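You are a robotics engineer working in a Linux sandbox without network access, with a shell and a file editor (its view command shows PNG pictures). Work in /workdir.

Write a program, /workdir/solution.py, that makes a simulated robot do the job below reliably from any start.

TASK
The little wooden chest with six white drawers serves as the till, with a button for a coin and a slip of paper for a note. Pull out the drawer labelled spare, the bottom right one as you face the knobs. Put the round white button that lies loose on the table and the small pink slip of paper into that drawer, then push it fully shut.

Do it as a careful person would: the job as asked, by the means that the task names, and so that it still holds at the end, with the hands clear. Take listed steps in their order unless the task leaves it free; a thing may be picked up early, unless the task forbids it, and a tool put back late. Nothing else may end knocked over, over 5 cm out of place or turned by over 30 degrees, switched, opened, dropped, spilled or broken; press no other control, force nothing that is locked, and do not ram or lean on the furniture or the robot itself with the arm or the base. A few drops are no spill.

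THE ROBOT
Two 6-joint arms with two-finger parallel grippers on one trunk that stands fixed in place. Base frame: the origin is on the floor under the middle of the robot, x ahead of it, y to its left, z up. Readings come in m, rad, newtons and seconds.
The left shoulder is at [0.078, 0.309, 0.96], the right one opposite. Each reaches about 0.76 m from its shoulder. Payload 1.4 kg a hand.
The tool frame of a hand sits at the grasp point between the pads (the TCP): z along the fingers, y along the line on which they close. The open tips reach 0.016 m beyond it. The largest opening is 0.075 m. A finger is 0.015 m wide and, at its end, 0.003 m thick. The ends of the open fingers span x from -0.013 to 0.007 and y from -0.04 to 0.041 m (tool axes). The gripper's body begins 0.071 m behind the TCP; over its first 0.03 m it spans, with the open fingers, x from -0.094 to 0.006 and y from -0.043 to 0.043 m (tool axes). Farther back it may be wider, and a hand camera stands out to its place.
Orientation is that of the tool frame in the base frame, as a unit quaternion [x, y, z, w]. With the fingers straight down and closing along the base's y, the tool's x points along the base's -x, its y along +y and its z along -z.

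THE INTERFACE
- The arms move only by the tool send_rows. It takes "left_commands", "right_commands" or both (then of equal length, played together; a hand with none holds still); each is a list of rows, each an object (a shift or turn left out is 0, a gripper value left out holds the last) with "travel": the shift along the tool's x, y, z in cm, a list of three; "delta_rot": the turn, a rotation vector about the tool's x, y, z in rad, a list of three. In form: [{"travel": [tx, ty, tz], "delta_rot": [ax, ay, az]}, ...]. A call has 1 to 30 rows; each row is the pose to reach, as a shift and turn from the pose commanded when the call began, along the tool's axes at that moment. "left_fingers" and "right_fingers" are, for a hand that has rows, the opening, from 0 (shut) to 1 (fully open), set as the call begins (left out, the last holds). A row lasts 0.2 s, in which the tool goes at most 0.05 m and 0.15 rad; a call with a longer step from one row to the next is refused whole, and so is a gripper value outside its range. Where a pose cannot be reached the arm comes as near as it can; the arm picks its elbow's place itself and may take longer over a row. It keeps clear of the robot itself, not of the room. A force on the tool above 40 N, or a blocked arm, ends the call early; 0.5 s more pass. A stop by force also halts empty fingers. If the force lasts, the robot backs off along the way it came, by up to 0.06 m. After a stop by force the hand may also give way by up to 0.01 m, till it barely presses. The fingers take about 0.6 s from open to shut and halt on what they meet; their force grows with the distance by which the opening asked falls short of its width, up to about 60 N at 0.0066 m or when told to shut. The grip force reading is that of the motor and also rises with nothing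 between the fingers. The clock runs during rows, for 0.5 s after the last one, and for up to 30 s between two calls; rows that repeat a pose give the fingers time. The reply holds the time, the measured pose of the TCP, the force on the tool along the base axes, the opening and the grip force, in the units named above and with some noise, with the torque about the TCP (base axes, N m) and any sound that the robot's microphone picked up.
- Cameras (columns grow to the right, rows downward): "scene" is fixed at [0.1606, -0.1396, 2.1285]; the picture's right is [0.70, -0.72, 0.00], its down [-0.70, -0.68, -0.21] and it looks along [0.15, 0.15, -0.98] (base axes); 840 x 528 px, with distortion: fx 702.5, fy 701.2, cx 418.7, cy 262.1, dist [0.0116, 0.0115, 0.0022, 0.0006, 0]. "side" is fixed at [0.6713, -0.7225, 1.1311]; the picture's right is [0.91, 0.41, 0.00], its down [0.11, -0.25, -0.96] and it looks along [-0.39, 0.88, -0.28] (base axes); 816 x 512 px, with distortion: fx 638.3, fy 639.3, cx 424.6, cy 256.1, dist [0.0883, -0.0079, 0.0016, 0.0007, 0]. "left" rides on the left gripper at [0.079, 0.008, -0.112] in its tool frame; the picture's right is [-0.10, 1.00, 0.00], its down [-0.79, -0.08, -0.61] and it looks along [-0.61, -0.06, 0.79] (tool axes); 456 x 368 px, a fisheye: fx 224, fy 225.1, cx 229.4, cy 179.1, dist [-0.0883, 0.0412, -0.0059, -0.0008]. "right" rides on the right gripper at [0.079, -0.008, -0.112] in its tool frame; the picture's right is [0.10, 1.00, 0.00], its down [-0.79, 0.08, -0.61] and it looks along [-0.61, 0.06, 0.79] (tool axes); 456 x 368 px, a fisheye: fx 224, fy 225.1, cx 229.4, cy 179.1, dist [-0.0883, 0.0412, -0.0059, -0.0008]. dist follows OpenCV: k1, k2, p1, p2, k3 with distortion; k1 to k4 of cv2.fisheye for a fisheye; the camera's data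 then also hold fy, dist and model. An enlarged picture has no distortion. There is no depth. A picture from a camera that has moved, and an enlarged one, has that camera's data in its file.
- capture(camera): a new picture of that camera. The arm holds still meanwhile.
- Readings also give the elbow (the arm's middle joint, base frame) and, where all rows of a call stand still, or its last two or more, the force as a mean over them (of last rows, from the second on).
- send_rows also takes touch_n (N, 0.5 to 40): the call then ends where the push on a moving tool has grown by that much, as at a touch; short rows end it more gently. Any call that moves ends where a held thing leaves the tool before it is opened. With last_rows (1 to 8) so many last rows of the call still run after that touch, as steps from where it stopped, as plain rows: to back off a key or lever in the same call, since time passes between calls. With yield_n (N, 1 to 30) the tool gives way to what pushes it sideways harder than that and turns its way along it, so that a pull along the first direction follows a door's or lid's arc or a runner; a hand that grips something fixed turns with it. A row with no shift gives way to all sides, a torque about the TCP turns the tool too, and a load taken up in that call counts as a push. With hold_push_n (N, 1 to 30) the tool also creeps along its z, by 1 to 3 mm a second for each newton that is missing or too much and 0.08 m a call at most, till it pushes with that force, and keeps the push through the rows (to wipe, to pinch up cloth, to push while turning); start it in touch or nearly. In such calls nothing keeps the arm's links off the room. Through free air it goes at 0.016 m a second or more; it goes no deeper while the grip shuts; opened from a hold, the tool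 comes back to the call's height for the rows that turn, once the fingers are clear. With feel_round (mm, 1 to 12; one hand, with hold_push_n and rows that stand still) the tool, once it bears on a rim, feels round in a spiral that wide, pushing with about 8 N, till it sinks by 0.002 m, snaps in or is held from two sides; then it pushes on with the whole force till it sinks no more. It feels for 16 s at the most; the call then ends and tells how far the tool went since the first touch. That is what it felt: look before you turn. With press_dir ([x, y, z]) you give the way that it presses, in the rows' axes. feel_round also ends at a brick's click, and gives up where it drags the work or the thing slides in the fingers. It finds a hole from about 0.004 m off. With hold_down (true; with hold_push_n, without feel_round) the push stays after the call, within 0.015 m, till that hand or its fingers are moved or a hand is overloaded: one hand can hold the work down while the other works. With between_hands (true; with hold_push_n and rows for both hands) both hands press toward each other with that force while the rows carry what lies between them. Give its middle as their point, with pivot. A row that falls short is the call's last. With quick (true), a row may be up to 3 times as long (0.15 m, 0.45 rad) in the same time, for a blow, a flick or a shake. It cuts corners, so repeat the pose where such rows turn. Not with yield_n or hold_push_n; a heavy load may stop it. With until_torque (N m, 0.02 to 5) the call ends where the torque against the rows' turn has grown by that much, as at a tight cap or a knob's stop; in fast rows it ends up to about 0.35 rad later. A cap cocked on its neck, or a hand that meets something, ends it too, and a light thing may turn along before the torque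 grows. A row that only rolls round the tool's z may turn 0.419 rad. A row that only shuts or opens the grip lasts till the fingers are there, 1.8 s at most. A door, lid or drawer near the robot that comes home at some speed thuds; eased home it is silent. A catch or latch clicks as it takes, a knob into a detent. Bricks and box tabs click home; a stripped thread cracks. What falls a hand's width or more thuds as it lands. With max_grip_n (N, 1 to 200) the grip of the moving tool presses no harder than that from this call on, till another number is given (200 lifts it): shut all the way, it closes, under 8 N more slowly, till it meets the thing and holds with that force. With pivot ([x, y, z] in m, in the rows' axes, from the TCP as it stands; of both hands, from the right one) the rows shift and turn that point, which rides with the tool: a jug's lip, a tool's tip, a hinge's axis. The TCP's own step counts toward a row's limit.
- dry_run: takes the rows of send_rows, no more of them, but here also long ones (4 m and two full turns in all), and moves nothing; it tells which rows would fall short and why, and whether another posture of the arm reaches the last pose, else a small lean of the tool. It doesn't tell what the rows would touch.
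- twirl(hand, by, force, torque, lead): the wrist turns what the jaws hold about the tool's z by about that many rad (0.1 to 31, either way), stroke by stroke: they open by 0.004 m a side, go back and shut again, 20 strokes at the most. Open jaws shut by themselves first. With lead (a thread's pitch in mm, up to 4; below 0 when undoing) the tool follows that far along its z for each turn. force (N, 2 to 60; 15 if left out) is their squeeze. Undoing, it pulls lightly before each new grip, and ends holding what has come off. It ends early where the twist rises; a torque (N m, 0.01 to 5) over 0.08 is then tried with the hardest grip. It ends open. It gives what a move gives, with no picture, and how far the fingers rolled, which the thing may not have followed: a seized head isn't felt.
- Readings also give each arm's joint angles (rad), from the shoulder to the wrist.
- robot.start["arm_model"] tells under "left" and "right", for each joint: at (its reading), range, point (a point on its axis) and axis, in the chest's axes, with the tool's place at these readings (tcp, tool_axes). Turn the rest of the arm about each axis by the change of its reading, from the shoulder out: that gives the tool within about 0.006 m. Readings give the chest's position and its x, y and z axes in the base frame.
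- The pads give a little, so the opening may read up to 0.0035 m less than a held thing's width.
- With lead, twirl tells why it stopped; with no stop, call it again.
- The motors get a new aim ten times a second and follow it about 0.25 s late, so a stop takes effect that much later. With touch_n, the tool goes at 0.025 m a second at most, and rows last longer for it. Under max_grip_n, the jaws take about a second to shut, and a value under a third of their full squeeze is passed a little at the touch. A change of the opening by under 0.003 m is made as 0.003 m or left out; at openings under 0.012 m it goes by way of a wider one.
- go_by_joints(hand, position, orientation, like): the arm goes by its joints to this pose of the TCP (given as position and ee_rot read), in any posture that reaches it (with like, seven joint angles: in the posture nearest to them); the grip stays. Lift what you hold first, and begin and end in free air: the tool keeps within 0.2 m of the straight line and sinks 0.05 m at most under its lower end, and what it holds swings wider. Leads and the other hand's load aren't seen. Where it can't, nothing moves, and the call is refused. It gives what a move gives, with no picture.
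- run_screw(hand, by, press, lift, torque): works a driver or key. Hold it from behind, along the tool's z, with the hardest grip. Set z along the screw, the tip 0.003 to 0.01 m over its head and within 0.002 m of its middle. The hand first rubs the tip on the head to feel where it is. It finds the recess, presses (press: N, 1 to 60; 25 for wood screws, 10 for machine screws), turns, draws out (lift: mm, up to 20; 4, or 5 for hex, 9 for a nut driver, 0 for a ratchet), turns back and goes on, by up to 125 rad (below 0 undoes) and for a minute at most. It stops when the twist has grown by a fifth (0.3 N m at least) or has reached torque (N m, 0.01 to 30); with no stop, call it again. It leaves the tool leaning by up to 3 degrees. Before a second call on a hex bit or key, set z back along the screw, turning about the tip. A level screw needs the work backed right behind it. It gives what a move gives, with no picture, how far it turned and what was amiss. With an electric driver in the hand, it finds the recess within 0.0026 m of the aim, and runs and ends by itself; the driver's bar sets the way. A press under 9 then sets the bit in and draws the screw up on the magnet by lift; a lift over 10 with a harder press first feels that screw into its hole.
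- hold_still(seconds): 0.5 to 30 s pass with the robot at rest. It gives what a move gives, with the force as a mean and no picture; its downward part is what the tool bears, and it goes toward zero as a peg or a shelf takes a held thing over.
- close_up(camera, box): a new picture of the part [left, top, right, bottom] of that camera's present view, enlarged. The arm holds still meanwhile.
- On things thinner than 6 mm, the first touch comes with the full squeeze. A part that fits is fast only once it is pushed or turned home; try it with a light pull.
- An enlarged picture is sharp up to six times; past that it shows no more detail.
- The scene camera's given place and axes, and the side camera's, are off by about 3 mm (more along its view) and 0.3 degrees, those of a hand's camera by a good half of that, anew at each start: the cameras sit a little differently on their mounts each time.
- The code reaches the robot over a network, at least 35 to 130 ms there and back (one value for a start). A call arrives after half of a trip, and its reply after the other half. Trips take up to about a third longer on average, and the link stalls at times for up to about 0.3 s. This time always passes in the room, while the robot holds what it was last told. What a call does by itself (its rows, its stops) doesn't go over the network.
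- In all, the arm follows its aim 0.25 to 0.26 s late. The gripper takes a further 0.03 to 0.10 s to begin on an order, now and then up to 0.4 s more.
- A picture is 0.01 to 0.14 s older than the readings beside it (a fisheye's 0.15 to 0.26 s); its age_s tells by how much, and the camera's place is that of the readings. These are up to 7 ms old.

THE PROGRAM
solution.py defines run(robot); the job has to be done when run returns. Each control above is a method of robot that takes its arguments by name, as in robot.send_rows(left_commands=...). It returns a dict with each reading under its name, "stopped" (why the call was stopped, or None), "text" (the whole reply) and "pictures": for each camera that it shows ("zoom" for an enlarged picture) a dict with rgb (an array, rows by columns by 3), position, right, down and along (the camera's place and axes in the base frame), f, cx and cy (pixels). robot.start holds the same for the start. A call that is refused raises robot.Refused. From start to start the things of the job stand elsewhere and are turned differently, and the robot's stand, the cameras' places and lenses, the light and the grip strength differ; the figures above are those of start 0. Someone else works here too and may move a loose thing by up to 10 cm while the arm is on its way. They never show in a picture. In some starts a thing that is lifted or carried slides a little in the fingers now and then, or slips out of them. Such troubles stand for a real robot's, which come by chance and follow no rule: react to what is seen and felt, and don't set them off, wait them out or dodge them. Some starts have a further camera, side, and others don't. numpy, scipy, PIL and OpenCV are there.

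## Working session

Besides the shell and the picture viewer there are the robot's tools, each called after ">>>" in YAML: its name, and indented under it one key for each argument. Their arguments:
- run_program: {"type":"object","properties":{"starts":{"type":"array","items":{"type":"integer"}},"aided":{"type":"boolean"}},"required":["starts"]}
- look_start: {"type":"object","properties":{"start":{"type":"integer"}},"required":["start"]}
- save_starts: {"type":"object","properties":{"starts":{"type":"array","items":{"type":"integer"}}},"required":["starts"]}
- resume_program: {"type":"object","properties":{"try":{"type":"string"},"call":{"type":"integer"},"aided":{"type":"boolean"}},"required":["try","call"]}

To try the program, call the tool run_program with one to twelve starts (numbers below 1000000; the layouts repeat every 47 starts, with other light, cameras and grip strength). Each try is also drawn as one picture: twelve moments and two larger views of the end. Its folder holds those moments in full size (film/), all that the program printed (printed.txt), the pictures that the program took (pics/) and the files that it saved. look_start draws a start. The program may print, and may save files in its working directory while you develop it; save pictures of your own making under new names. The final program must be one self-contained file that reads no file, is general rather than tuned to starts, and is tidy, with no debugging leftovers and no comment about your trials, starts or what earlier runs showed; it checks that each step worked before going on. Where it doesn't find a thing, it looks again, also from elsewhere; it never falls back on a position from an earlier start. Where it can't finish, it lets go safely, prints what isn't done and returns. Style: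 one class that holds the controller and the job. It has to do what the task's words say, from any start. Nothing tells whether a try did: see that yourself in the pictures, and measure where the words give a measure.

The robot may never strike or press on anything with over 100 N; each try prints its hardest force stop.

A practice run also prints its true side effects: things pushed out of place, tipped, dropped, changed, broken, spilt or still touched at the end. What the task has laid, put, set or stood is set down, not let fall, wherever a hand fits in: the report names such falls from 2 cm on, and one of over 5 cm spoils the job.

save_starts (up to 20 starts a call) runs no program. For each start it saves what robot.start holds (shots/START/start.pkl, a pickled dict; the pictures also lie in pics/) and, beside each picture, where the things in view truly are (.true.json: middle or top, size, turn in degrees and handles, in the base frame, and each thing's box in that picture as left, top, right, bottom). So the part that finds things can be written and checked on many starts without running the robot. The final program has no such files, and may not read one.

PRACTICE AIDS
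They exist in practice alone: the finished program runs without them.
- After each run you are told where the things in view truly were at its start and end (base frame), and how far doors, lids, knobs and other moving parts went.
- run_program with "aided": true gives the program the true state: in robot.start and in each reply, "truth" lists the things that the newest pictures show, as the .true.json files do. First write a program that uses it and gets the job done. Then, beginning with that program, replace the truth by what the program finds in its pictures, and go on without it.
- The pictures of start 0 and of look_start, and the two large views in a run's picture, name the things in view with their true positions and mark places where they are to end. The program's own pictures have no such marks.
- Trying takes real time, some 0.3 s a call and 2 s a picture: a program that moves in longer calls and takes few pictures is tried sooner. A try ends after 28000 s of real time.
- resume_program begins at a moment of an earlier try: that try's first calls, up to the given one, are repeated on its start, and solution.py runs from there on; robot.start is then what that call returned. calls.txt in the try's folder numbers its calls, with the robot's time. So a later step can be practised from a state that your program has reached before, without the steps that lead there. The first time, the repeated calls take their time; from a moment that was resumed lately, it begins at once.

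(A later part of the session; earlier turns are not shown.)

View /tmp/a.png

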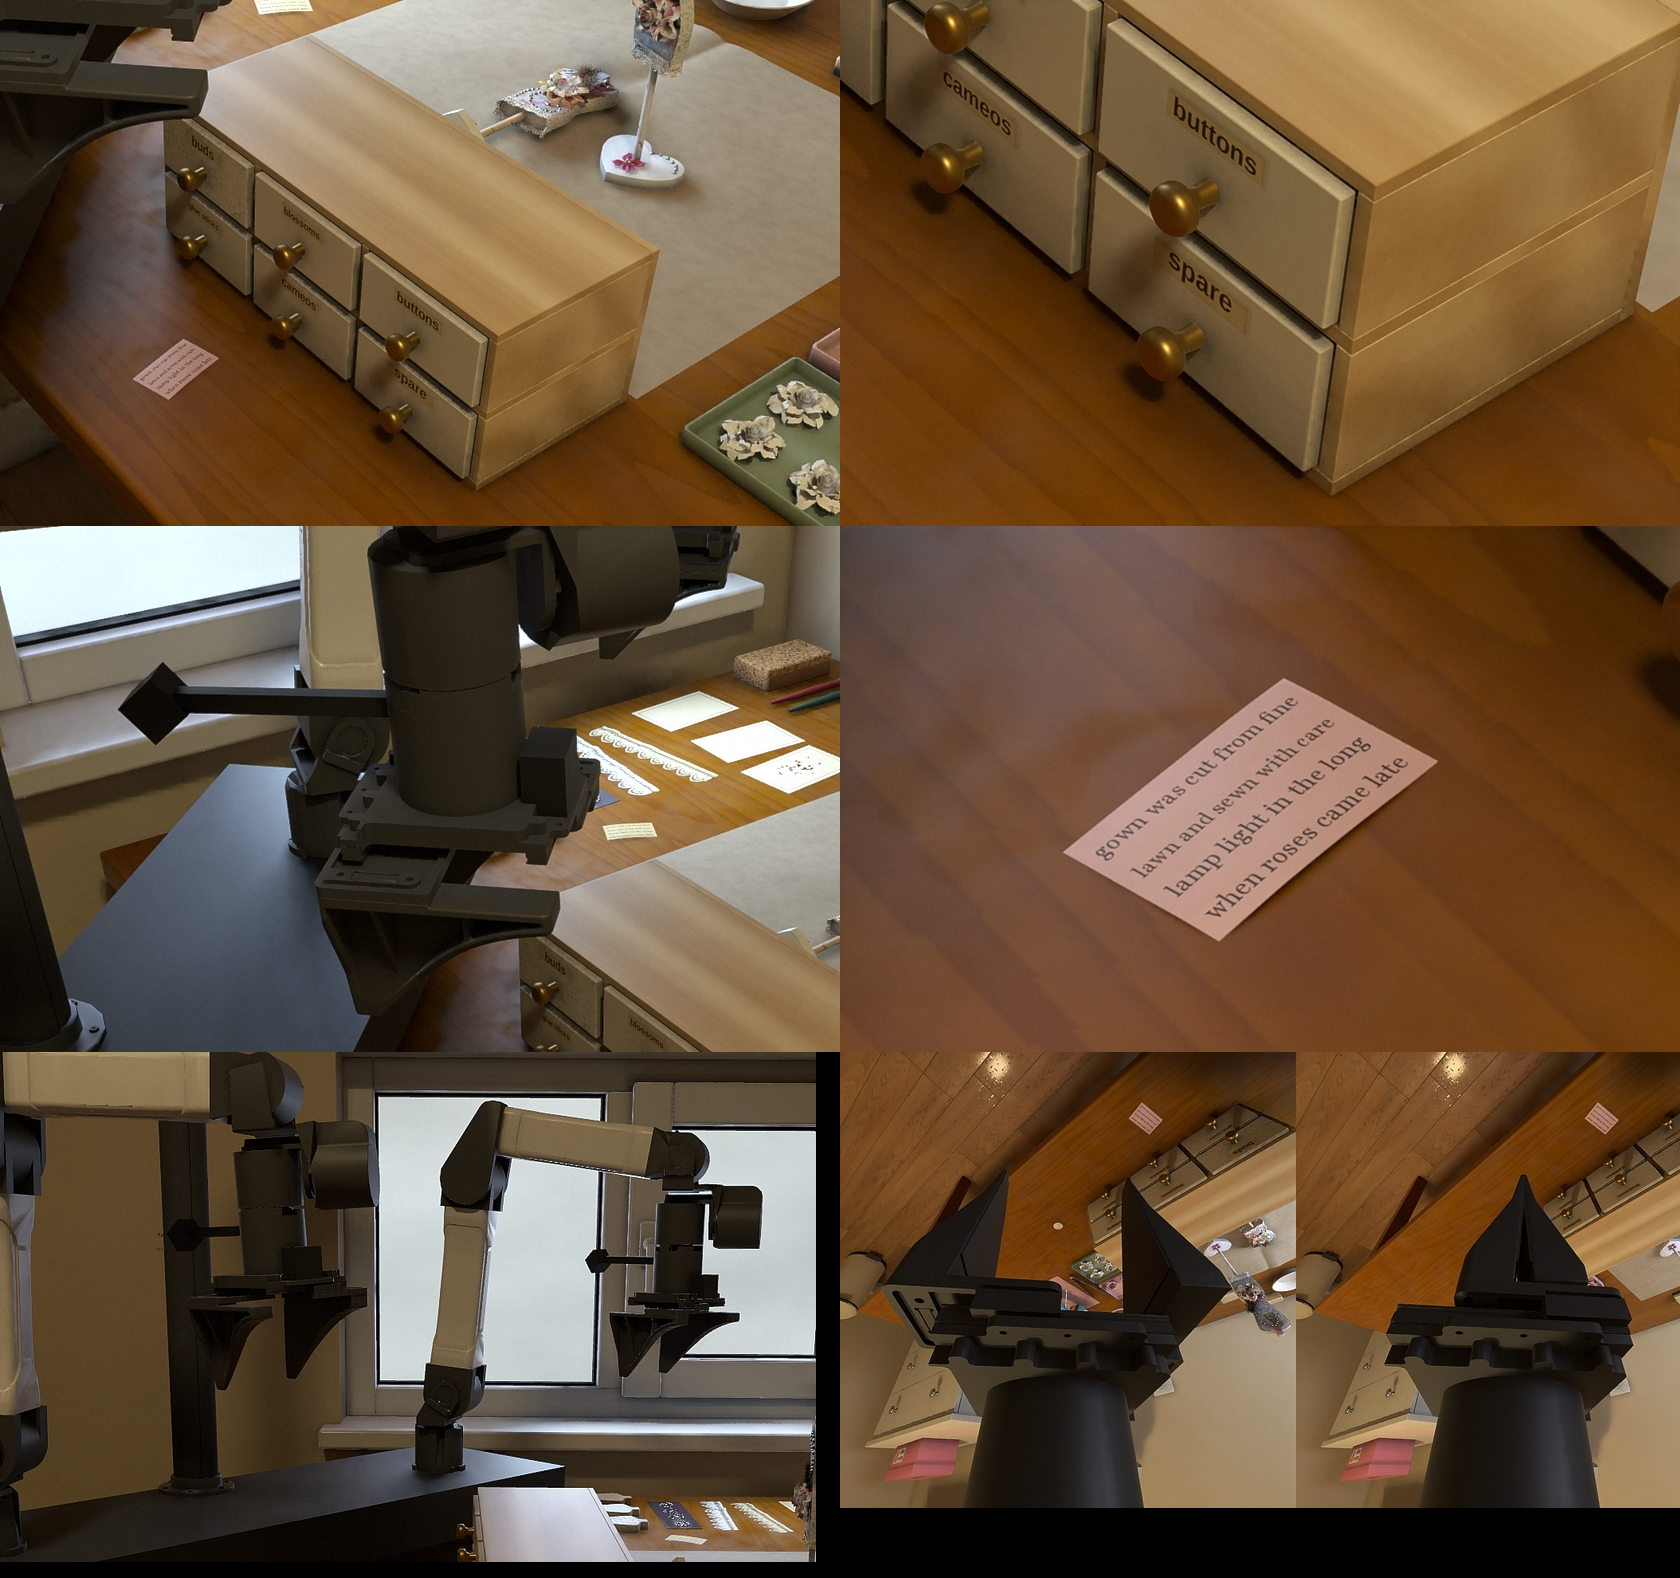

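```bash
cd /workdir; cat > dev/lib.py <<'E'
import numpy as np, pickle, cv2
from scipy.spatial.transform import Rotation as Rot
from scipy.optimize import least_squares
def T(R=np.eye(3),p=(0,0,0)):
    M=np.eye(4);M[:3,:3]=R;M[:3,3]=p;return M
def rv(v): return Rot.from_rotvec(v).as_matrix()
def inv(M): return T(M[:3,:3].T,-M[:3,:3].T@M[:3,3])
def ap(M,P): return np.asarray(P)@M[:3,:3].T+M[:3,3]
def lg(R): return Rot.from_matrix(R).as_rotvec()
DOWN=np.diag([-1.,1,-1])
def hand(yaw,pitch,roll=0):
    "yaw: heading of the fingers (deg), pitch: from straight down toward that heading"
    return rv([0,0,np.radians(yaw)])@rv([0,-np.radians(pitch),0])@DOWN@rv([0,0,np.radians(roll)])
def pose(r,h='right'): return T(Rot.from_quat(r[h+'_ee_rot']).as_matrix(),r[h+'_position'])
J=[0,1,3,4,5,6]
class Kin:
    def __init__(s,start,h='right'):
        m=start['arm_model'][h];C=T(np.array(start['chest axes']).T,start['chest position'])
        s.at=np.array(m['at'])[J];s.rng=np.array(m['range'])[J];s.pt=ap(C,np.array(m['point'])[J]);s.ax=np.array(m['axis'])[J]@C[:3,:3].T
        s.ax/=np.linalg.norm(s.ax,axis=1)[:,None]
        s.M=C@T(Rot.from_matrix(np.array(m['tool_axes']).T).as_matrix(),m['tcp'])
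    def fk(s,q,full=False):
        M=np.eye(4);pts=[];axs=[]
        for a,p,d in zip(s.ax,s.pt,q-s.at):
            pts.append(ap(M,p));axs.append(M[:3,:3]@a)
            R=rv(a*d);M=M@T(R,p-R@p)
        M=M@s.M
        return (M,np.array(pts),np.array(axs)) if full else M
    def ik(s,G,q=None):
        q=s.at.copy() if q is None else q.copy()
        for i in range(60):
            M,P,A=s.fk(q,True)
            e=np.r_[G[:3,3]-M[:3,3],0.2*lg(G[:3,:3]@M[:3,:3].T)]
            if np.linalg.norm(e)<1e-4:break
            Jm=np.vstack([np.cross(A,M[:3,3]-P).T,0.2*A.T])
            d=Jm.T@np.linalg.solve(Jm@Jm.T+1e-4*np.eye(6),e)
            q=np.clip(q+d*min(1,0.4/np.abs(d).max()),s.rng[:,0],s.rng[:,1])
        return q,np.linalg.norm(e),np.minimum(q-s.rng[:,0],s.rng[:,1]-q).min()
def camT(p): return T(Rot.from_matrix(np.array([p['right'],p['down'],p['along']]).T).as_matrix(),p['position'])
def proj(p,P,M=None):
    M=camT(p) if M is None else M
    X=ap(inv(M),np.atleast_2d(P));f=p['f'];fy=p.get('fy',f);d=p.get('dist')
    if p.get('model')=='fisheye':
        r=np.hypot(X[:,0],X[:,1])+1e-12;t=np.arctan2(r,X[:,2]);td=t*(1+d[0]*t**2+d[1]*t**4+d[2]*t**6+d[3]*t**8)
        x,y=X[:,0]/r*td,X[:,1]/r*td
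    else:
        x,y=X[:,0]/X[:,2],X[:,1]/X[:,2]
        if d is not None:
            r2=x*x+y*y;k=1+d[0]*r2+d[1]*r2**2+d[4]*r2**3
            x,y=x*k+2*d[2]*x*y+d[3]*(r2+2*x*x),y*k+d[2]*(r2+2*y*y)+2*d[3]*x*y
    return np.c_[p['cx']+f*x,p['cy']+fy*y]
def ray(p,uv,M=None):
    M=camT(p) if M is None else M
    uv=np.atleast_2d(np.array(uv,float));K=np.array([[p['f'],0,p['cx']],[0,p.get('fy',p['f']),p['cy']],[0,0,1]])
    if p.get('model')=='fisheye': xy=cv2.fisheye.undistortPoints(uv[:,None],K,np.array(p['dist']))[:,0]
    else: xy=cv2.undistortPoints(uv[:,None],K,np.array(p.get('dist',np.zeros(5))))[:,0]
    d=np.c_[xy,np.ones(len(xy))]@M[:3,:3].T
    return M[:3,3],d/np.linalg.norm(d,axis=1)[:,None]
def hit(p,uv,n,c,M=None):
    o,d=ray(p,uv,M);n=np.array(n,float)
    return o+d*((c-o@n)/(d@n))[:,None]
class Arm:
    def __init__(s,robot,h='right'):
        s.r=robot;s.h=h;s.last=robot.start;s.log=[];s.lens=robot.start['pictures'].get(h) if robot.start.get('pictures') else None
    def pose(s): return pose(s.last,s.h)
    def rows(s,A,B,step=0.03,turn=0.12,n=None):
        D=inv(A)@B;w=lg(D[:3,:3]);t=D[:3,3]
        n=n or int(max(1,np.ceil(np.linalg.norm(t)/step),np.ceil(np.linalg.norm(w)/turn)))
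        return [{'travel':list(map(float,100*t*k/n)),'delta_rot':list(map(float,w*k/n))} for k in range(1,n+1)]
    def send(s,rows,fingers=None,**kw):
        kw[s.h+'_commands']=rows
        if fingers is not None: kw[s.h+'_fingers']=float(fingers)
        s.last=s.r.send_rows(**kw);s.log.append(('move',rows[-1],{k:v for k,v in kw.items() if 'comm' not in k},s.last));return s.last
    def go(s,G,fix=1,**kw):
        step=kw.pop('step',0.03)
        r=s.send(s.rows(s.pose(),G,step),**kw)
        for i in range(fix): r=s.send(s.rows(s.pose(),G))
        return r
    def shift(s,d,step=0.01,**kw):
        A=s.pose();B=A.copy();B[:3,3]+=d
        return s.send(s.rows(A,B,step),**kw)
    def grip(s,w,**kw): return s.send([{'travel':[0,0,0],'delta_rot':[0,0,0]}]*3,fingers=w/0.075,**kw)
    def cap(s,cam=None,tag=''):
        cam=cam or s.h;r=s.r.capture(camera=cam);p=r['pictures'][cam];s.log.append(('pic',tag,p,s.last,r.get('truth')));return p
    def zoom(s,box,cam=None,tag=''):
        r=s.r.close_up(camera=cam or s.h,box=[int(b) for b in box]);p=r['pictures']['zoom'];s.log.append(('pic',tag,p,s.last,r.get('truth')));return p
    def zoomat(s,cam,P,half,tag=''):
        p=s.r.start['pictures'][cam];u=proj(p,P)[0];H,W=p['rgb'].shape[:2]
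        return s.zoom([max(0,u[0]-half*1.6),max(0,u[1]-half),min(W,u[0]+half*1.6),min(H,u[1]+half)],cam,tag)
    def save(s): pickle.dump(dict(start=s.r.start,log=s.log),open('log.pkl','wb'))
    def say(s,tag,G=None):
        r=s.last;h=s.h;M=s.pose()
        e='' if G is None else f" err {np.round(1000*(M[:3,3]-G[:3,3]),1)} {np.round(np.degrees(lg(M[:3,:3]@G[:3,:3].T)),1)}"
        print(tag,r['time_s'],r[h+'_position'],'F',r[h+'_ft_force'],'w',r[h+'_grip_width'],r[h+'_finger_force'],r['stopped'] or '',e,[l for l in r['text'].split('\n') if not l.startswith(('left_','right_','chest','time_s','right joints','left joints'))])
def chestT(knob): return T(rv([0,0,-np.pi/4]),[knob[0],knob[1],0.76])
E
cat > /tmp/t.py <<'E'
import sys;sys.path.insert(0,'/workdir/dev')
from lib import *
np.set_printoptions(precision=4,suppress=True)
s=pickle.load(open('shots/6/start.pkl','rb'));o=pickle.load(open('runs/004_start6/out.pkl','rb'))
C=chestT([0.413,-0.0165]);Ci=inv(C)
p=o[1]['pictures']['zoom'];M=Ci@camT(p)
print('floor corners',hit(p,[(1332-840,496),(1633-840,318)],[0,0,1],0,M))
c=hit(p,[(1332-840,496)],[0,0,1],0,M)[0]
print('side plane',hit(p,[(1376-840,187),(1378-840,200),(1350-840,343),(1633-840,318)],[1,0,0],c[0],M))
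print('front plane',hit(p,[(1376-840,187)],[0,1,0],c[1],M))
for dy in (0.003,0.005,0.007):
  print('drawer',dy,hit(p,[(1100-840,178),(1323-840,355),(1303-840,474),(1089-840,289),(1107-840,30),(1345-840,199),(1322-840,330),(1097-840,149)],[0,1,0],c[1]-dy,M))
print('knob',hit(p,[(1161-840,355),(1198-840,337)],[0,0,1],0.025,M))
p=o[0]['pictures']['zoom'];M=Ci@camT(p)
print('top',hit(p,[(497,337),(658,252),(310,38),(165,120)],[0,0,1],0.116,M))
print('edge',hit(p,[(0,380),(140,522)],[0,0,1],0,M))
print('tray',hit(p,[(683,437),(800,358)],[0,0,1],0.012,M))
p=o[2]['pictures']['zoom'];H=pose(s);M=inv(H)@camT(p)
print('finger',hit(p,[(355,1008-526),(365,1013-526),(385,1003-526),(420,970-526),(470,945-526),(520,935-526),(555,932-526),(558,892-526),(317,885-526),(325,950-526),(350,980-526)],[0,1,0],-0.04,M))
print('cam',hit(p,[(119,708-526),(163,663-526),(195,700-526),(157,744-526),(370,560-526),(515,560-526),(662,540-526),(600,645-526)],[0,1,0],-0.012,M))
for i,uv in ((17,[(149,207),(545,127),(582,165),(165,262),(178,303)]),(2,[(1607-840,392),(1030-840,341),(1000-840,512)]),(1,[(122,489),(655,447)])):
  s=pickle.load(open(f'shots/{i}/start.pkl','rb'));p=s['pictures']['scene'];print(p['rgb'].shape)
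  k=p['rgb'].shape[1]/840
  for z in (0.87,0.89): print('beam',z,hit(p,np.array(uv)*k,[0,0,1],z).round(3).tolist())
E
python3 /tmp/t.py
```

```text
floor corners [[0.0562 0.0223 0.    ]
 [0.0571 0.1513 0.    ]]
side plane [[ 0.0562  0.0213  0.1178]
 [ 0.0562  0.0229  0.1124]
 [ 0.0562  0.0202  0.0618]
 [ 0.0562  0.1526 -0.0014]]
front plane [[0.0553 0.0223 0.1167]]
drawer 0.003 [[-0.0478  0.0193  0.0505]
 [ 0.048   0.0193  0.0513]
 [ 0.0469  0.0193  0.003 ]
 [-0.0489  0.0193  0.0044]
 [-0.0496  0.0193  0.1058]
 [ 0.0479  0.0193  0.1088]
 [ 0.0464  0.0193  0.0596]
 [-0.05    0.0193  0.0604]]
drawer 0.005 [[-0.0457  0.0173  0.053 ]
 [ 0.0497  0.0173  0.0538]
 [ 0.0486  0.0173  0.0057]
 [-0.0468  0.0173  0.007 ]
 [-0.0475  0.0173  0.108 ]
 [ 0.0496  0.0173  0.111 ]
 [ 0.0481  0.0173  0.062 ]
 [-0.0479  0.0173  0.0628]]
drawer 0.007 [[-0.0436  0.0153  0.0554]
 [ 0.0514  0.0153  0.0562]
 [ 0.0503  0.0153  0.0083]
 [-0.0447  0.0153  0.0097]
 [-0.0454  0.0153  0.1102]
 [ 0.0513  0.0153  0.1132]
 [ 0.0498  0.0153  0.0645]
 [-0.0458  0.0153  0.0652]]
knob [[0.0018 0.0023 0.025 ]
 [0.0025 0.0163 0.025 ]]
top [[ 0.0548  0.022   0.116 ]
 [ 0.0554  0.1512  0.116 ]
 [-0.2626  0.1507  0.116 ]
 [-0.2309  0.002   0.116 ]]
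edge [[-0.1897 -0.1555  0.    ]
 [-0.0382 -0.149   0.    ]]
tray [[0.1045 0.1432 0.012 ]
 [0.1019 0.2601 0.012 ]]
finger [[ 0.0094 -0.04    0.0072]
 [ 0.0049 -0.04    0.0096]
 [-0.0051 -0.04    0.003 ]
 [-0.0229 -0.04   -0.0165]
 [-0.0463 -0.04   -0.0317]
 [-0.0687 -0.04   -0.0388]
 [-0.084  -0.04   -0.0416]
 [-0.0854 -0.04   -0.0613]
 [ 0.02   -0.04   -0.0561]
 [ 0.0202 -0.04   -0.0231]
 [ 0.0102 -0.04   -0.008 ]]
cam [[ 0.1097 -0.012  -0.12  ]
 [ 0.0857 -0.012  -0.1411]
 [ 0.0744 -0.012  -0.1256]
 [ 0.0955 -0.012  -0.1044]
 [-0.008  -0.012  -0.1869]
 [-0.0654 -0.012  -0.1892]
 [-0.1215 -0.012  -0.1986]
 [-0.0985 -0.012  -0.1577]]
(528, 840, 3)
beam 0.87 [[-0.058, -0.431, 0.87], [-0.01, 0.448, 0.87], [0.168, 0.424, 0.87], [0.131, -0.432, 0.87], [0.251, -0.431, 0.87]]
beam 0.89 [[-0.026, -0.431, 0.89], [0.021, 0.425, 0.89], [0.194, 0.402, 0.89], [0.159, -0.432, 0.89], [0.275, -0.431, 0.89]]
(528, 840, 3)
beam 0.87 [[0.165, -0.432, 0.87], [0.164, 0.42, 0.87], [-0.077, 0.425, 0.87]]
beam 0.89 [[0.165, -0.421, 0.89], [0.164, 0.412, 0.89], [-0.072, 0.417, 0.89]]
(528, 840, 3)
beam 0.87 [[-0.078, 0.436, 0.87], [-0.076, -0.428, 0.87]]
beam 0.89 [[-0.075, 0.428, 0.89], [-0.073, -0.421, 0.89]]
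```

```bash
cd /workdir; cat > solution.py <<'E'
import sys;sys.path.insert(0,'/workdir/dev')
from lib import *
def run(robot):
    a=Arm(robot);K=Kin(robot.start)
    kn=[t for t in robot.start['truth'] if t['name']=='spare drawer'][0]['handles'][0]
    C=chestT(kn)
    lens=robot.start['pictures']['right'];HC=inv(a.pose())@camT(lens)
    P=[(0,-0.08,0.20,45,20),(0,-0.05,0.16,45,35),(0,-0.05,0.10,45,45),(0,-0.04,0.06,45,50),(0,-0.04,0.10,45,60),(0.05,-0.08,0.12,70,45),(0.12,-0.06,0.14,90,30),
       (0.15,0.0,0.16,110,20),(0.14,-0.02,0.08,100,10),(0.14,-0.05,0.08,45,0),(0.1,-0.1,0.12,20,30),(0,-0.08,0.18,45,0),(-0.10,-0.08,0.16,80,30),(-0.12,-0.08,0.08,90,35),(-0.05,-0.08,0.2,60,20),(0,-0.08,0.20,45,20),(0.1,-0.1,0.22,70,20),(0,-0.08,0.20,45,20)]
    pts=ap(C,[(x,y,z) for x in(-0.265,0.06) for y in (0,0.06) for z in(0,0.116)])
    for x,y,z,yaw,pitch in P:
        G=T(hand(yaw,pitch),ap(C,[x,y,z]));q,e,m=K.ik(G)
        if e>1e-3: print('skip',x,y,z,yaw,pitch);continue
        a.go(G,fix=0);a.say('go',G);a.go(G,fix=0);a.say(' fix',G)
        u=proj(lens,pts,a.pose()@HC);lo=np.maximum(u.min(0)-15,[30,10]);hi=np.minimum(u.max(0)+15,[426,358])
        a.zoom([*lo,*hi],tag='all')
        u=proj(lens,ap(C,[[0,0.02,0.055]]),a.pose()@HC)[0];d=np.linalg.norm((a.pose()@HC)[:3,3]-ap(C,[0,0.02,0.055]));h=224*0.085/d
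        a.zoom([max(0,u[0]-h),max(0,u[1]-h),min(456,u[0]+h),min(368,u[1]+h)],tag='col')
    a.cap(tag='fish')
    a.save()
E
```

```text
(no output)
```

>>> run_program:
  starts: [0]
  aided: true

```text
start 0: the program ran to its end; ended at 40 s after 69 calls; force stops 0; side effects: none; picture: runs/005_start0/film.png
truly, at the start (base frame, m): spare drawer middle [0.459, 0.03, 0.782], slid to 0.0 (shut 0.0, open 0.095); button middle [0.594, -0.138, 0.762], turned 123.0 degrees; pink offcut of collage paper middle [0.276, 0.035, 0.761], its own corners [[0.276, 0.006, 0.76], [0.301, 0.05, 0.76], [0.275, 0.065, 0.76], [0.25, 0.021, 0.76]], 100% lying open; brown offcut of collage paper middle [0.283, 0.545, 0.761], its own corners [[0.263, 0.523, 0.76], [0.311, 0.538, 0.76], [0.302, 0.566, 0.76], [0.254, 0.552, 0.76]], 100% lying open; papered torso middle [0.171, 0.517, 0.766], turned -45.0 degrees; buttons drawer middle [0.459, 0.03, 0.838], slid to 0.0 (shut 0.0, open 0.095); pearl flourish middle [0.23, 0.611, 0.762], turned -45.0 degrees; buds drawer middle [0.312, 0.177, 0.838], slid to 0.0 (shut 0.0, open 0.095); white torso middle [0.118, 0.57, 0.766], turned -45.0 degrees; blossoms drawer middle [0.386, 0.103, 0.838], slid to 0.0 (shut 0.0, open 0.095); pearl flourish middle [0.201, 0.64, 0.762], turned -45.0 degrees; peach-rose dress form middle [0.503, 0.361, 0.779], turned -38.0 degrees; flourish card middle [0.187, 0.654, 0.76], turned -45.0 degrees; glue sticks drawer middle [0.312, 0.177, 0.782], slid to 0.0 (shut 0.0, open 0.095); rhinestone flourish middle [0.172, 0.669, 0.762], turned -45.0 degrees; pearl-trimmed dress form middle [0.581, 0.315, 0.872], turned -57.0 degrees
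truly, at the end (base frame, m): spare drawer middle [0.459, 0.03, 0.782], slid to 0.0 (shut 0.0, open 0.095); button middle [0.594, -0.138, 0.762], turned 123.0 degrees; pink offcut of collage paper middle [0.276, 0.035, 0.761], its own corners [[0.276, 0.006, 0.76], [0.301, 0.05, 0.76], [0.275, 0.065, 0.76], [0.25, 0.021, 0.76]], 100% lying open; buttons drawer middle [0.459, 0.03, 0.838], slid to 0.0 (shut 0.0, open 0.095); button middle [0.475, 0.045, 0.829], turned 115.0 degrees; button middle [0.495, 0.025, 0.829], turned 155.0 degrees; blossoms drawer middle [0.386, 0.103, 0.838], slid to 0.0 (shut 0.0, open 0.095); trim chest middle [0.399, 0.117, 0.819], turned -45.0 degrees; rose cameo middle [0.408, 0.087, 0.773], turned -45.0 degrees; cameos drawer middle [0.386, 0.103, 0.782], slid to 0.0 (shut 0.0, open 0.095); rose cameo middle [0.389, 0.106, 0.773], turned -45.0 degrees; brown offcut of collage paper middle [0.283, 0.545, 0.761], its own corners [[0.263, 0.523, 0.76], [0.311, 0.538, 0.76], [0.302, 0.566, 0.76], [0.254, 0.552, 0.76]], 100% lying open; papered torso middle [0.171, 0.517, 0.766], turned -45.0 degrees; buds drawer middle [0.312, 0.177, 0.838], slid to 0.0 (shut 0.0, open 0.095); pearl flourish middle [0.23, 0.611, 0.762], turned -45.0 degrees; glue sticks drawer middle [0.312, 0.177, 0.782], slid to 0.0 (shut 0.0, open 0.095)
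truly, parts that move: spare drawer slides from 0 (shut) to 95 (open) mm: 0 at the start, 0 to 0 on the way, 0 at the end; buttons drawer slides from 0 (shut) to 95 (open) mm: 0 at the start, 0 to 0 on the way, 0 at the end; buds drawer slides from 0 (shut) to 95 (open) mm: 0 at the start, 0 to 0 on the way, 0 at the end; blossoms drawer slides from 0 (shut) to 95 (open) mm: 0 at the start, 0 to 0 on the way, 0 at the end; glue sticks drawer slides from 0 (shut) to 95 (open) mm: 0 at the start, 0 to 0 on the way, 0 at the end; cameos drawer slides from 0 (shut) to 95 (open) mm: 0 at the start, 0 to 0 on the way, 0 at the end
8] F [-3.9, -0.1, 0.8] w 0.0749 0.0   err [-1.5 -0.5 -1.2] [-0.   0.3  0.1] []
go 14.4 [0.456, -0.1389, 0.9012] F [-7.9, -1.1, -1.1] w 0.0749 0.0   err [0.6 4.4 1.2] [ 0.7 -0.   0.3] []
 fix 15.2 [0.4575, -0.1435, 0.9009] F [0.7, 1.2, -0.1] w 0.0749 0.0   err [ 2.1 -0.2  0.9] [-0.  -0.   0.2] []
skip 0.15 0.0 0.16 110 20
go 16.6 [0.4976, -0.1347, 0.8395] F [-10.7, -5.6, -0.1] w 0.0749 0.1   err [-0.3 -5.6 -0.5] [-0.1 -0.  -0.6] []
 fix 17.4 [0.4988, -0.1293, 0.84] F [-10.5, -5.2, 0.0] w 0.0749 0.1   err [ 0.9 -0.2  0. ] [0. 0. 0.] []
go 19.9 [0.4757, -0.1476, 0.8407] F [-8.8, -3.9, -1.2] w 0.0749 0.1   err [-0.9  2.8  0.7] [0.  0.  1.1] []
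 fix 20.6 [0.477, -0.1502, 0.8408] F [-9.5, -3.7, -0.5] w 0.0749 0.1   err [0.4 0.2 0.8] [0. 0. 0.] []
go 22.5 [0.4147, -0.1585, 0.8743] F [5.7, 0.8, 0.7] w 0.0749 0.0   err [ 1.7 -1.1 -5.7] [-0.3  0.7 -0.2] []
 fix 23.2 [0.4136, -0.1566, 0.8788] F [-0.1, -0.4, -1.0] w 0.0749 0.0   err [ 0.6  0.8 -1.2] [-0.2  0.1 -0.4] []
go 25.1 [0.3531, -0.0754, 0.9435] F [-5.1, -4.8, -2.4] w 0.0749 0.1   err [-3.3 -2.8  3.5] [ 0.1 -1.1 -0.7] []
 fix 25.8 [0.3568, -0.0709, 0.9403] F [-4.8, -3.5, -2.5] w 0.0749 0.1   err [0.4 1.7 0.3] [ 0.  -0.1  0.1] []
go 27.9 [0.2869, -0.0028, 0.917] F [2.1, 2.2, -0.8] w 0.0749 0.0   err [ 1.2 -0.9 -3. ] [-0.9  1.  -0.4] []
 fix 28.6 [0.2854, -0.0019, 0.9191] F [2.9, 2.4, -0.9] w 0.0749 0.1   err [-0.3 -0.  -0.9] [0.  0.2 0.1] []
go 29.9 [0.2736, 0.0131, 0.8482] F [0.6, 0.1, 2.0] w 0.0749 0.1   err [2.  0.8 8.2] [ 0.9 -0.9  0.3] []
 fix 30.6 [0.2708, 0.0125, 0.8391] F [0.3, -1.4, 2.4] w 0.0749 0.0   err [-0.8  0.2 -0.9] [-0.1 -0.1  0.4] []
go 32.3 [0.3191, -0.0364, 0.9567] F [-4.9, -4.3, -2.9] w 0.0749 0.1   err [-2.   0.8 -3.3] [0.2 0.1 0.8] []
 fix 33.1 [0.3211, -0.0361, 0.9602] F [-3.5, -2.3, -1.2] w 0.0749 0.1   err [0.  1.1 0.2] [ 0.3  0.2 -0.1] []
go 34.3 [0.3545, -0.0732, 0.9602] F [-7.2, -3.9, -3.5] w 0.0749 0.0   err [-1.9 -0.6  0.2] [-0.3  0.4 -0.1] []
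 fix 35.1 [0.3562, -0.0721, 0.9605] F [-0.5, -0.9, 1.1] w 0.0749 0.0   err [-0.2  0.5  0.5] [-0.2 -0.2 -0.1] []
go 36.5 [0.4139, -0.1587, 0.9793] F [-6.8, -1.8, -3.1] w 0.0749 0.0   err [ 0.9 -1.3 -0.7] [-0.3 -0.5 -0.7] []
 fix 37.3 [0.4142, -0.1574, 0.9803] F [-3.1, -0.1, 0.0] w 0.0749 0.0   err [1.2 0.  0.3] [-0.   0.2 -0.1] []
go 38.7 [0.3561, -0.0737, 0.9556] F [5.6, 3.8, 1.9] w 0.0749 0.2   err [-0.3 -1.1 -4.4] [-0.1  0.8  0.6] []
 fix 39.5 [0.3558, -0.073, 0.9598] F [0.0, -0.8, -1.4] w 0.0749 0.1   err [-0.6 -0.4 -0.2] [0.2 0.1 0.3] []
```

```bash
cd /workdir; cat > dev/sheet.py <<'E'
import pickle,sys,cv2,numpy as np,glob
def run(d): return glob.glob(f'/workdir/runs/{int(d):03d}_*')[0]
def load(d): return pickle.load(open(run(d)+'/log.pkl','rb'))
def sheet(ims,n=4,w=456,h=456,out='/tmp/a.png',labels=None):
    L=[]
    for i,a in enumerate(ims):
        k=min(w/a.shape[1],h/a.shape[0]);a=cv2.resize(a,None,fx=k,fy=k,interpolation=cv2.INTER_AREA if k<1 else cv2.INTER_CUBIC)
        o=np.zeros((h,w,3),np.uint8);o[:a.shape[0],:a.shape[1]]=a[:h,:w,::-1]
        cv2.putText(o,str(labels[i] if labels else i),(3,16),0,0.55,(0,255,255),1);L.append(o)
    while len(L)%n:L.append(L[0]*0)
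    cv2.imwrite(out,np.vstack([np.hstack(L[k:k+n]) for k in range(0,len(L),n)]))
if __name__=='__main__':
    P=[e for e in load(sys.argv[1])['log'] if e[0]=='pic']
    n,w,h=map(int,sys.argv[2].split(','));ids=[int(x) for x in sys.argv[3:]] or range(len(P))
    sheet([P[i][2]['rgb'] for i in ids],n,w,h,labels=[f'{i} {P[i][1]}' for i in ids])
E
python3 dev/sheet.py 5 4,400,400 0 1 2 3 4 5 6 7 10 12 14 16; python3 - <<'E'
import sys;sys.path.insert(0,'dev')
from sheet import *
L=load(5)['log']
for t in [e for e in L if e[0]=='pic'][1][4]:
    if 'chest' in t['name'] or t['name']=='button': print(t)
E
```

```text
{'name': 'button', 'centre': [0.594, -0.138, 0.762], 'size': [0.022, 0.021, 0.004], 'yaw': 123.0, 'tilt': 0, 'foot_top_z': [0.76, 0.764]}
{'name': 'button', 'centre': [0.475, 0.045, 0.829], 'size': [0.022, 0.021, 0.004], 'yaw': 115.0, 'tilt': 0, 'foot_top_z': [0.827, 0.83]}
{'name': 'button', 'centre': [0.495, 0.025, 0.829], 'size': [0.022, 0.021, 0.004], 'yaw': 155.0, 'tilt': 0, 'foot_top_z': [0.827, 0.83]}
{'name': 'trim chest', 'centre': [0.399, 0.117, 0.819], 'size': [0.318, 0.13, 0.118], 'yaw': -45.0, 'tilt': 0, 'foot_top_z': [0.76, 0.878]}
```

View /tmp/a.png

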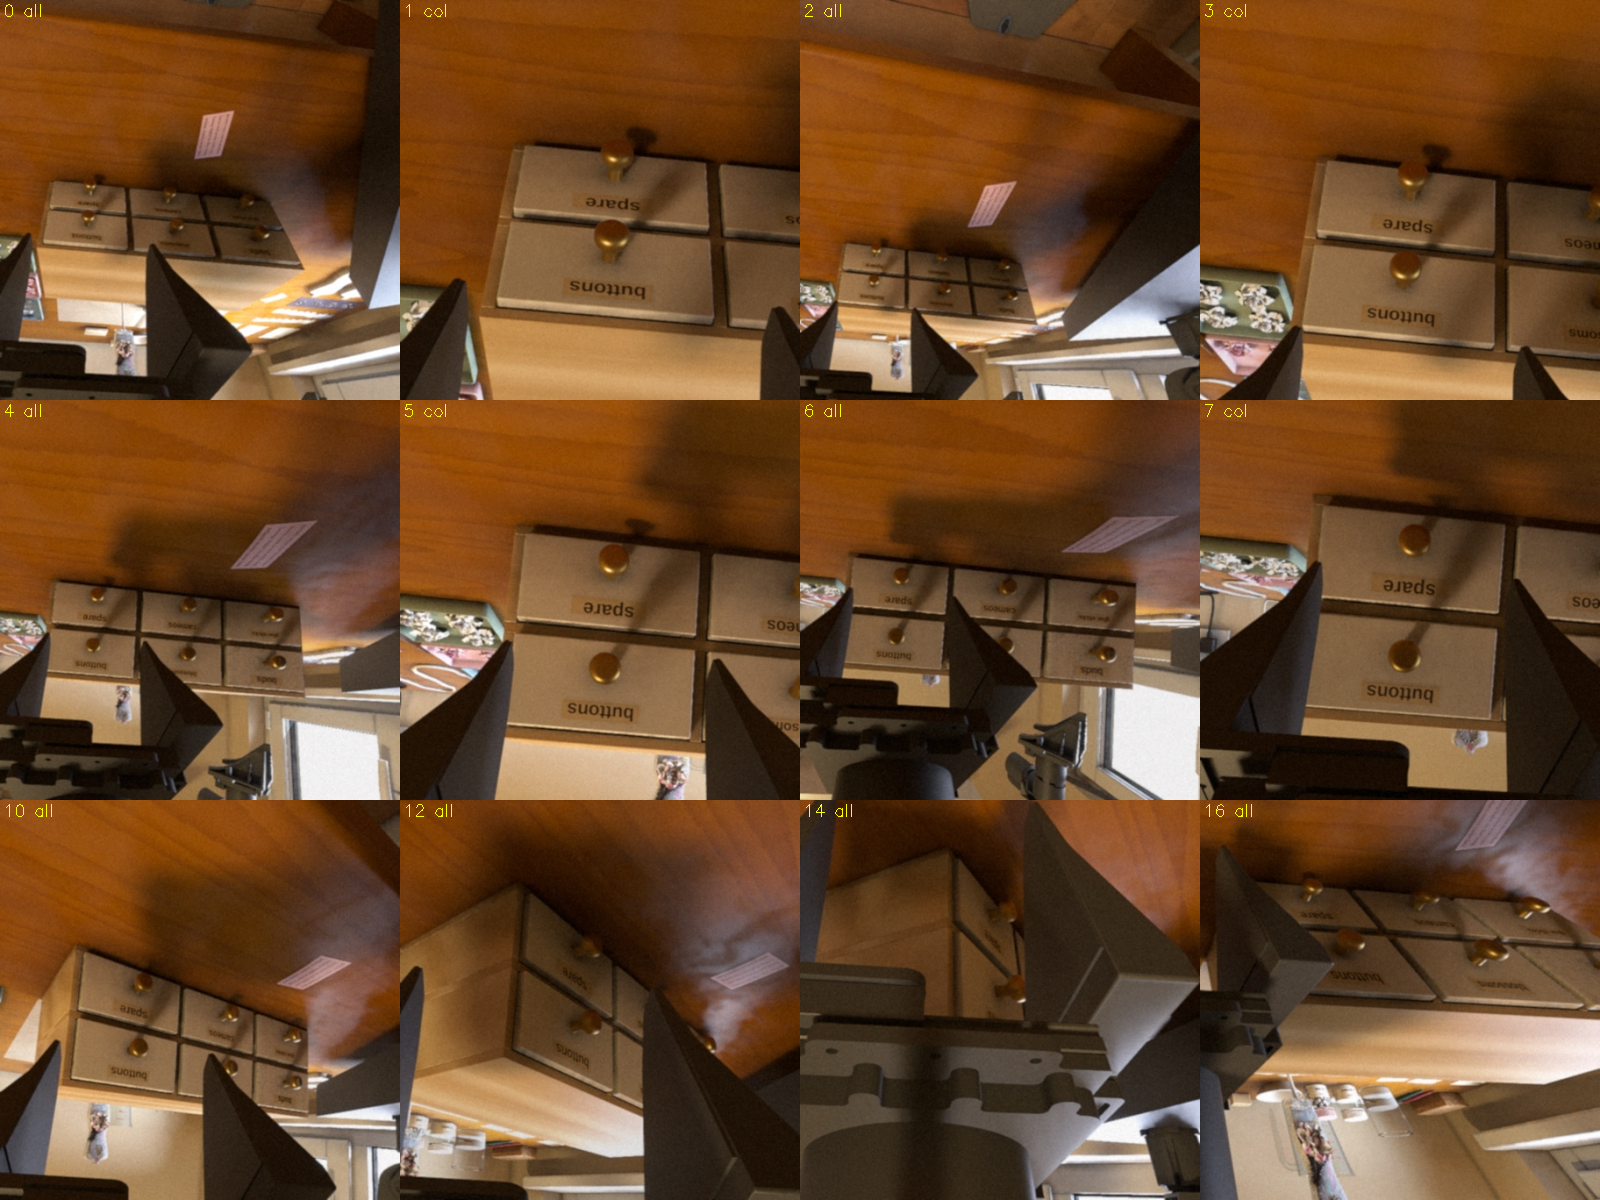

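```bash
cd /workdir; cat > /tmp/t.py <<'E'
import sys;sys.path.insert(0,'/workdir/dev')
from lib import *
from sheet import *
o=pickle.load(open('runs/004_start6/out.pkl','rb'))
p=o[1]['pictures']['zoom']
P=[e for e in load(5)['log'] if e[0]=='pic']
a=(np.clip((p['rgb']/255.)**0.7,0,1)*255).astype(np.uint8)
b=(np.clip((P[7][2]['rgb']/255.)**0.6*1.15,0,1)*255).astype(np.uint8)
def grid(a,x0,y0,x1,y1,k):
    c=cv2.resize(a[y0:y1,x0:x1],None,fx=k,fy=k,interpolation=cv2.INTER_CUBIC)[:,:,::-1].copy()
    for x in range((x0+19)//20*20,x1,20):
        cv2.putText(c,str(x),(int((x-x0+.5)*k)-12,12),0,0.4,(255,255,0),1)
        for y in range((y0+19)//20*20,y1,20): cv2.circle(c,(int((x-x0+.5)*k),int((y-y0+.5)*k)),1,(255,255,0),-1)
    for y in range((y0+19)//20*20,y1,20): cv2.putText(c,str(y),(0,int((y-y0+.5)*k)+4),0,0.4,(255,255,0),1)
    return c
A=grid(a,220,140,560,510,2.5);B=grid(b,120,90,380,400,3)
h=min(len(A),len(B));cv2.imwrite('/tmp/a.png',np.hstack([A[:h],B[:h]]))
E
python3 /tmp/t.py
```

```text
(no output)
```

View /tmp/a.png

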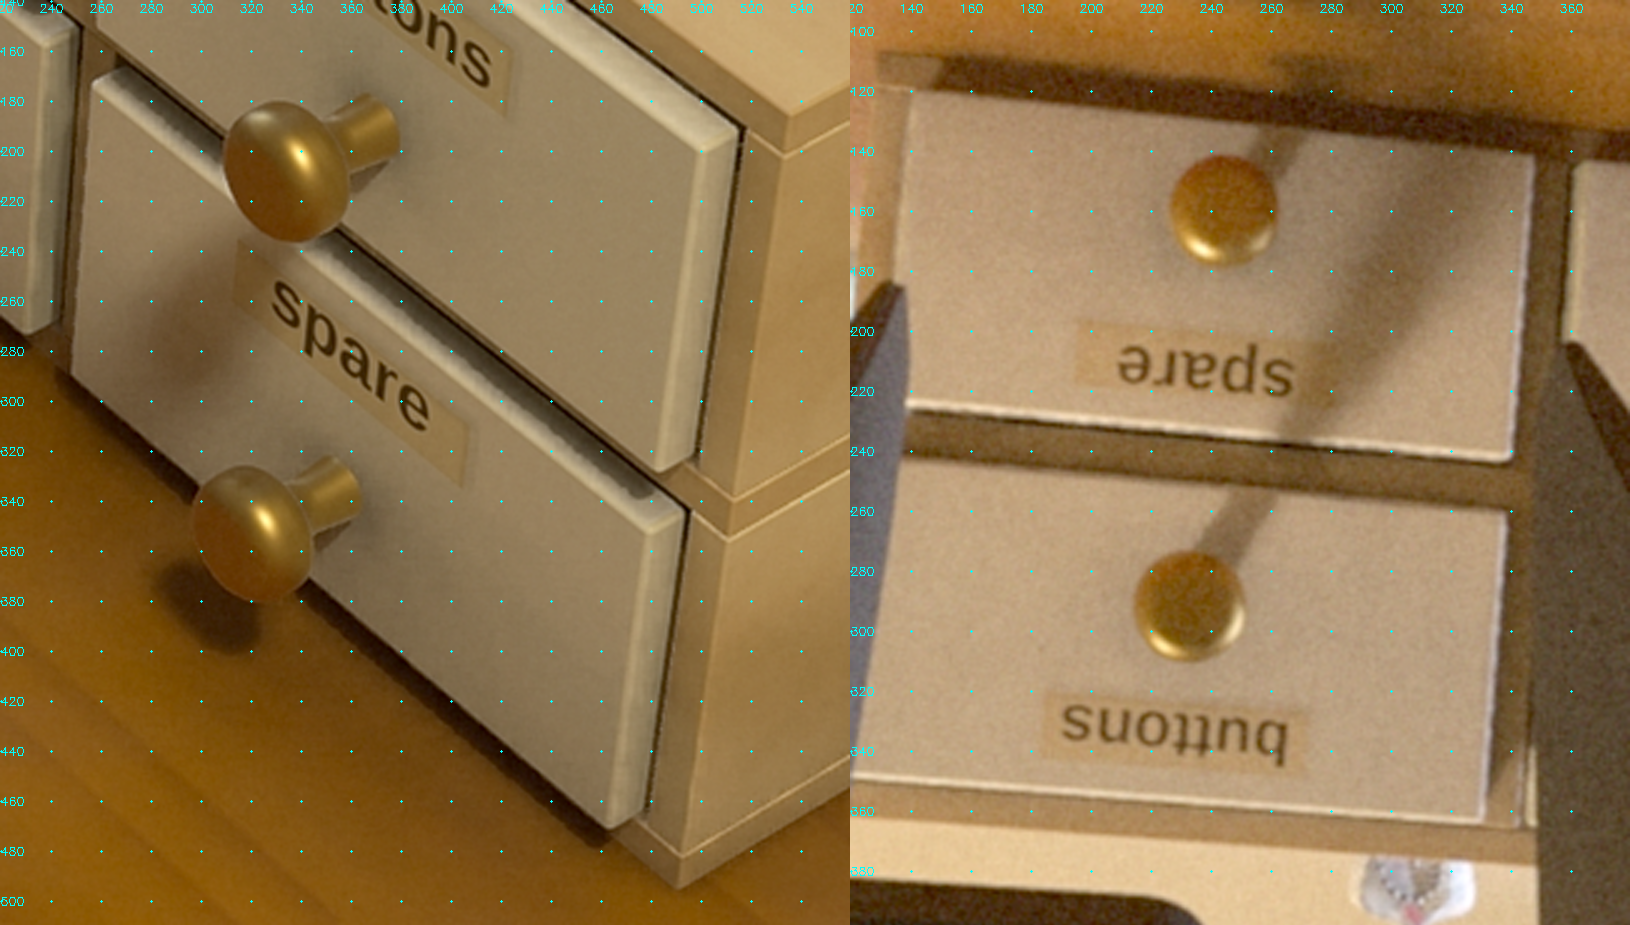

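```bash
cd /workdir; cat > /tmp/t.py <<'E'
import sys;sys.path.insert(0,'/workdir/dev')
from lib import *
from sheet import *
np.set_printoptions(precision=4,suppress=True)
o=pickle.load(open('runs/004_start6/out.pkl','rb'))
p=o[1]['pictures']['zoom']
P=[e for e in load(5)['log'] if e[0]=='pic'];h=P[7][2]
C=chestT([0.413,-0.0165])@T(p=[0,0.0195,0])
def res(x):
    w,z0,z1,d,ky,kz=x[12:]
    A=inv(C)@camT(p)@T(rv(x[:3]),x[3:6]);B=inv(C)@camT(h)@T(rv(x[6:9]),x[9:12])
    a=[((.055,0,0),(492,495)),((.055,0,.118),(536,186)),((.055,.13,0),(793,317)),((.055,0,.006),(492,482)),((.055,0,.056),(511,356)),((.055,0,.062),(513,340)),((.055,0,.112),(533,202)),
       ((-w,-d,z1),(257,173)),((w,-d,z1),(480,352)),((w,-d,z0),(464,471.5)),((-w,-d,z0),(248,290)),((w,0,z1),(493,344)),((w,0,z0),(477,463)),((w,-d,z1+.056),(500,200)),((w,-d,z0+.056),(483,328.5)),((w,0,z1+.056),(515,192)),
       ((0,-ky,kz),(320.5,353)),((0,-ky,kz+.056),(334,208)),((w-.104,-d,z0),(231,274))]
    b=[((w,-d,z0),(139.5,120)),((-w,-d,z0),(348,141)),((-w,-d,z1),(341,243.5)),((-w,-d,z0+.056),(339,260)),((-w,-d,z1+.056),(331,363.5)),((0,-ky,kz),(244.5,159.5)),((0,-ky,kz+.056),(232.5,291.5)),((w-.104,-d,z0),(360.5,143))]
    r=[(proj(p,[q for q,_ in a],A)-[u for _,u in a]).ravel(),(proj(h,[q for q,_ in b],B)-[u for _,u in b]).ravel(),x[:3]/0.005,x[3:6]/0.005,x[9:12]/0.01]
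    return np.concatenate(r)
s=least_squares(res,np.r_[np.zeros(12),.048,.007,.055,.005,.02,.025]);print(s.x,np.degrees(s.x[6:9]),s.fun.round(1))
B=inv(C)@camT(h)@T(rv(s.x[6:9]),s.x[9:12]);print(B[:3,3], 36.5/h['f']*ap(inv(B),[0,-s.x[16],s.x[17]])[2])
A=inv(C)@camT(p)@T(rv(s.x[:3]),s.x[3:6])
print(hit(p,[(351,322),(361,346),(314,236),(407,308),(405,334)],[0,1,0],-s.x[15],A))
E
python3 /tmp/t.py
```

```text
[ 0.0022 -0.0047  0.0008  0.001   0.0015 -0.0037  0.0129  0.0109 -0.0062
 -0.0031  0.0042 -0.0075  0.0481  0.0078  0.055   0.0054  0.0194  0.0254] [ 0.7371  0.6243 -0.3533] [-1.2  1.4 -0.1 -0.5 -0.6 -0.7  0.9 -0.2  0.2 -0.5  0.5 -0.3  0.4  0.7
 -0.7 -0.6 -0.3 -0.  -0.6 -0.1  0.  -1.3  0.5  0.2 -0.1  0.5  0.4 -0.5
 -0.2  0.5 -0.2 -0.1  0.1 -0.1 -0.1  0.5  1.1  1.2 -0.2 -0.3 -1.2  0.6
 -1.1 -1.8 -0.4  0.5  0.5  0.4 -0.6  0.6  0.6 -0.2  2.4  0.3  0.4 -0.9
  0.2  0.2  0.3 -0.7 -0.3  0.4 -0.7]
[ 0.0092 -0.2026  0.0763] 0.015584934307264282
[[-0.0025 -0.0054  0.0281]
 [ 0.0025 -0.0054  0.0223]
 [-0.0212 -0.0054  0.0487]
 [ 0.0191 -0.0054  0.0499]
 [ 0.0194 -0.0054  0.04  ]]
```

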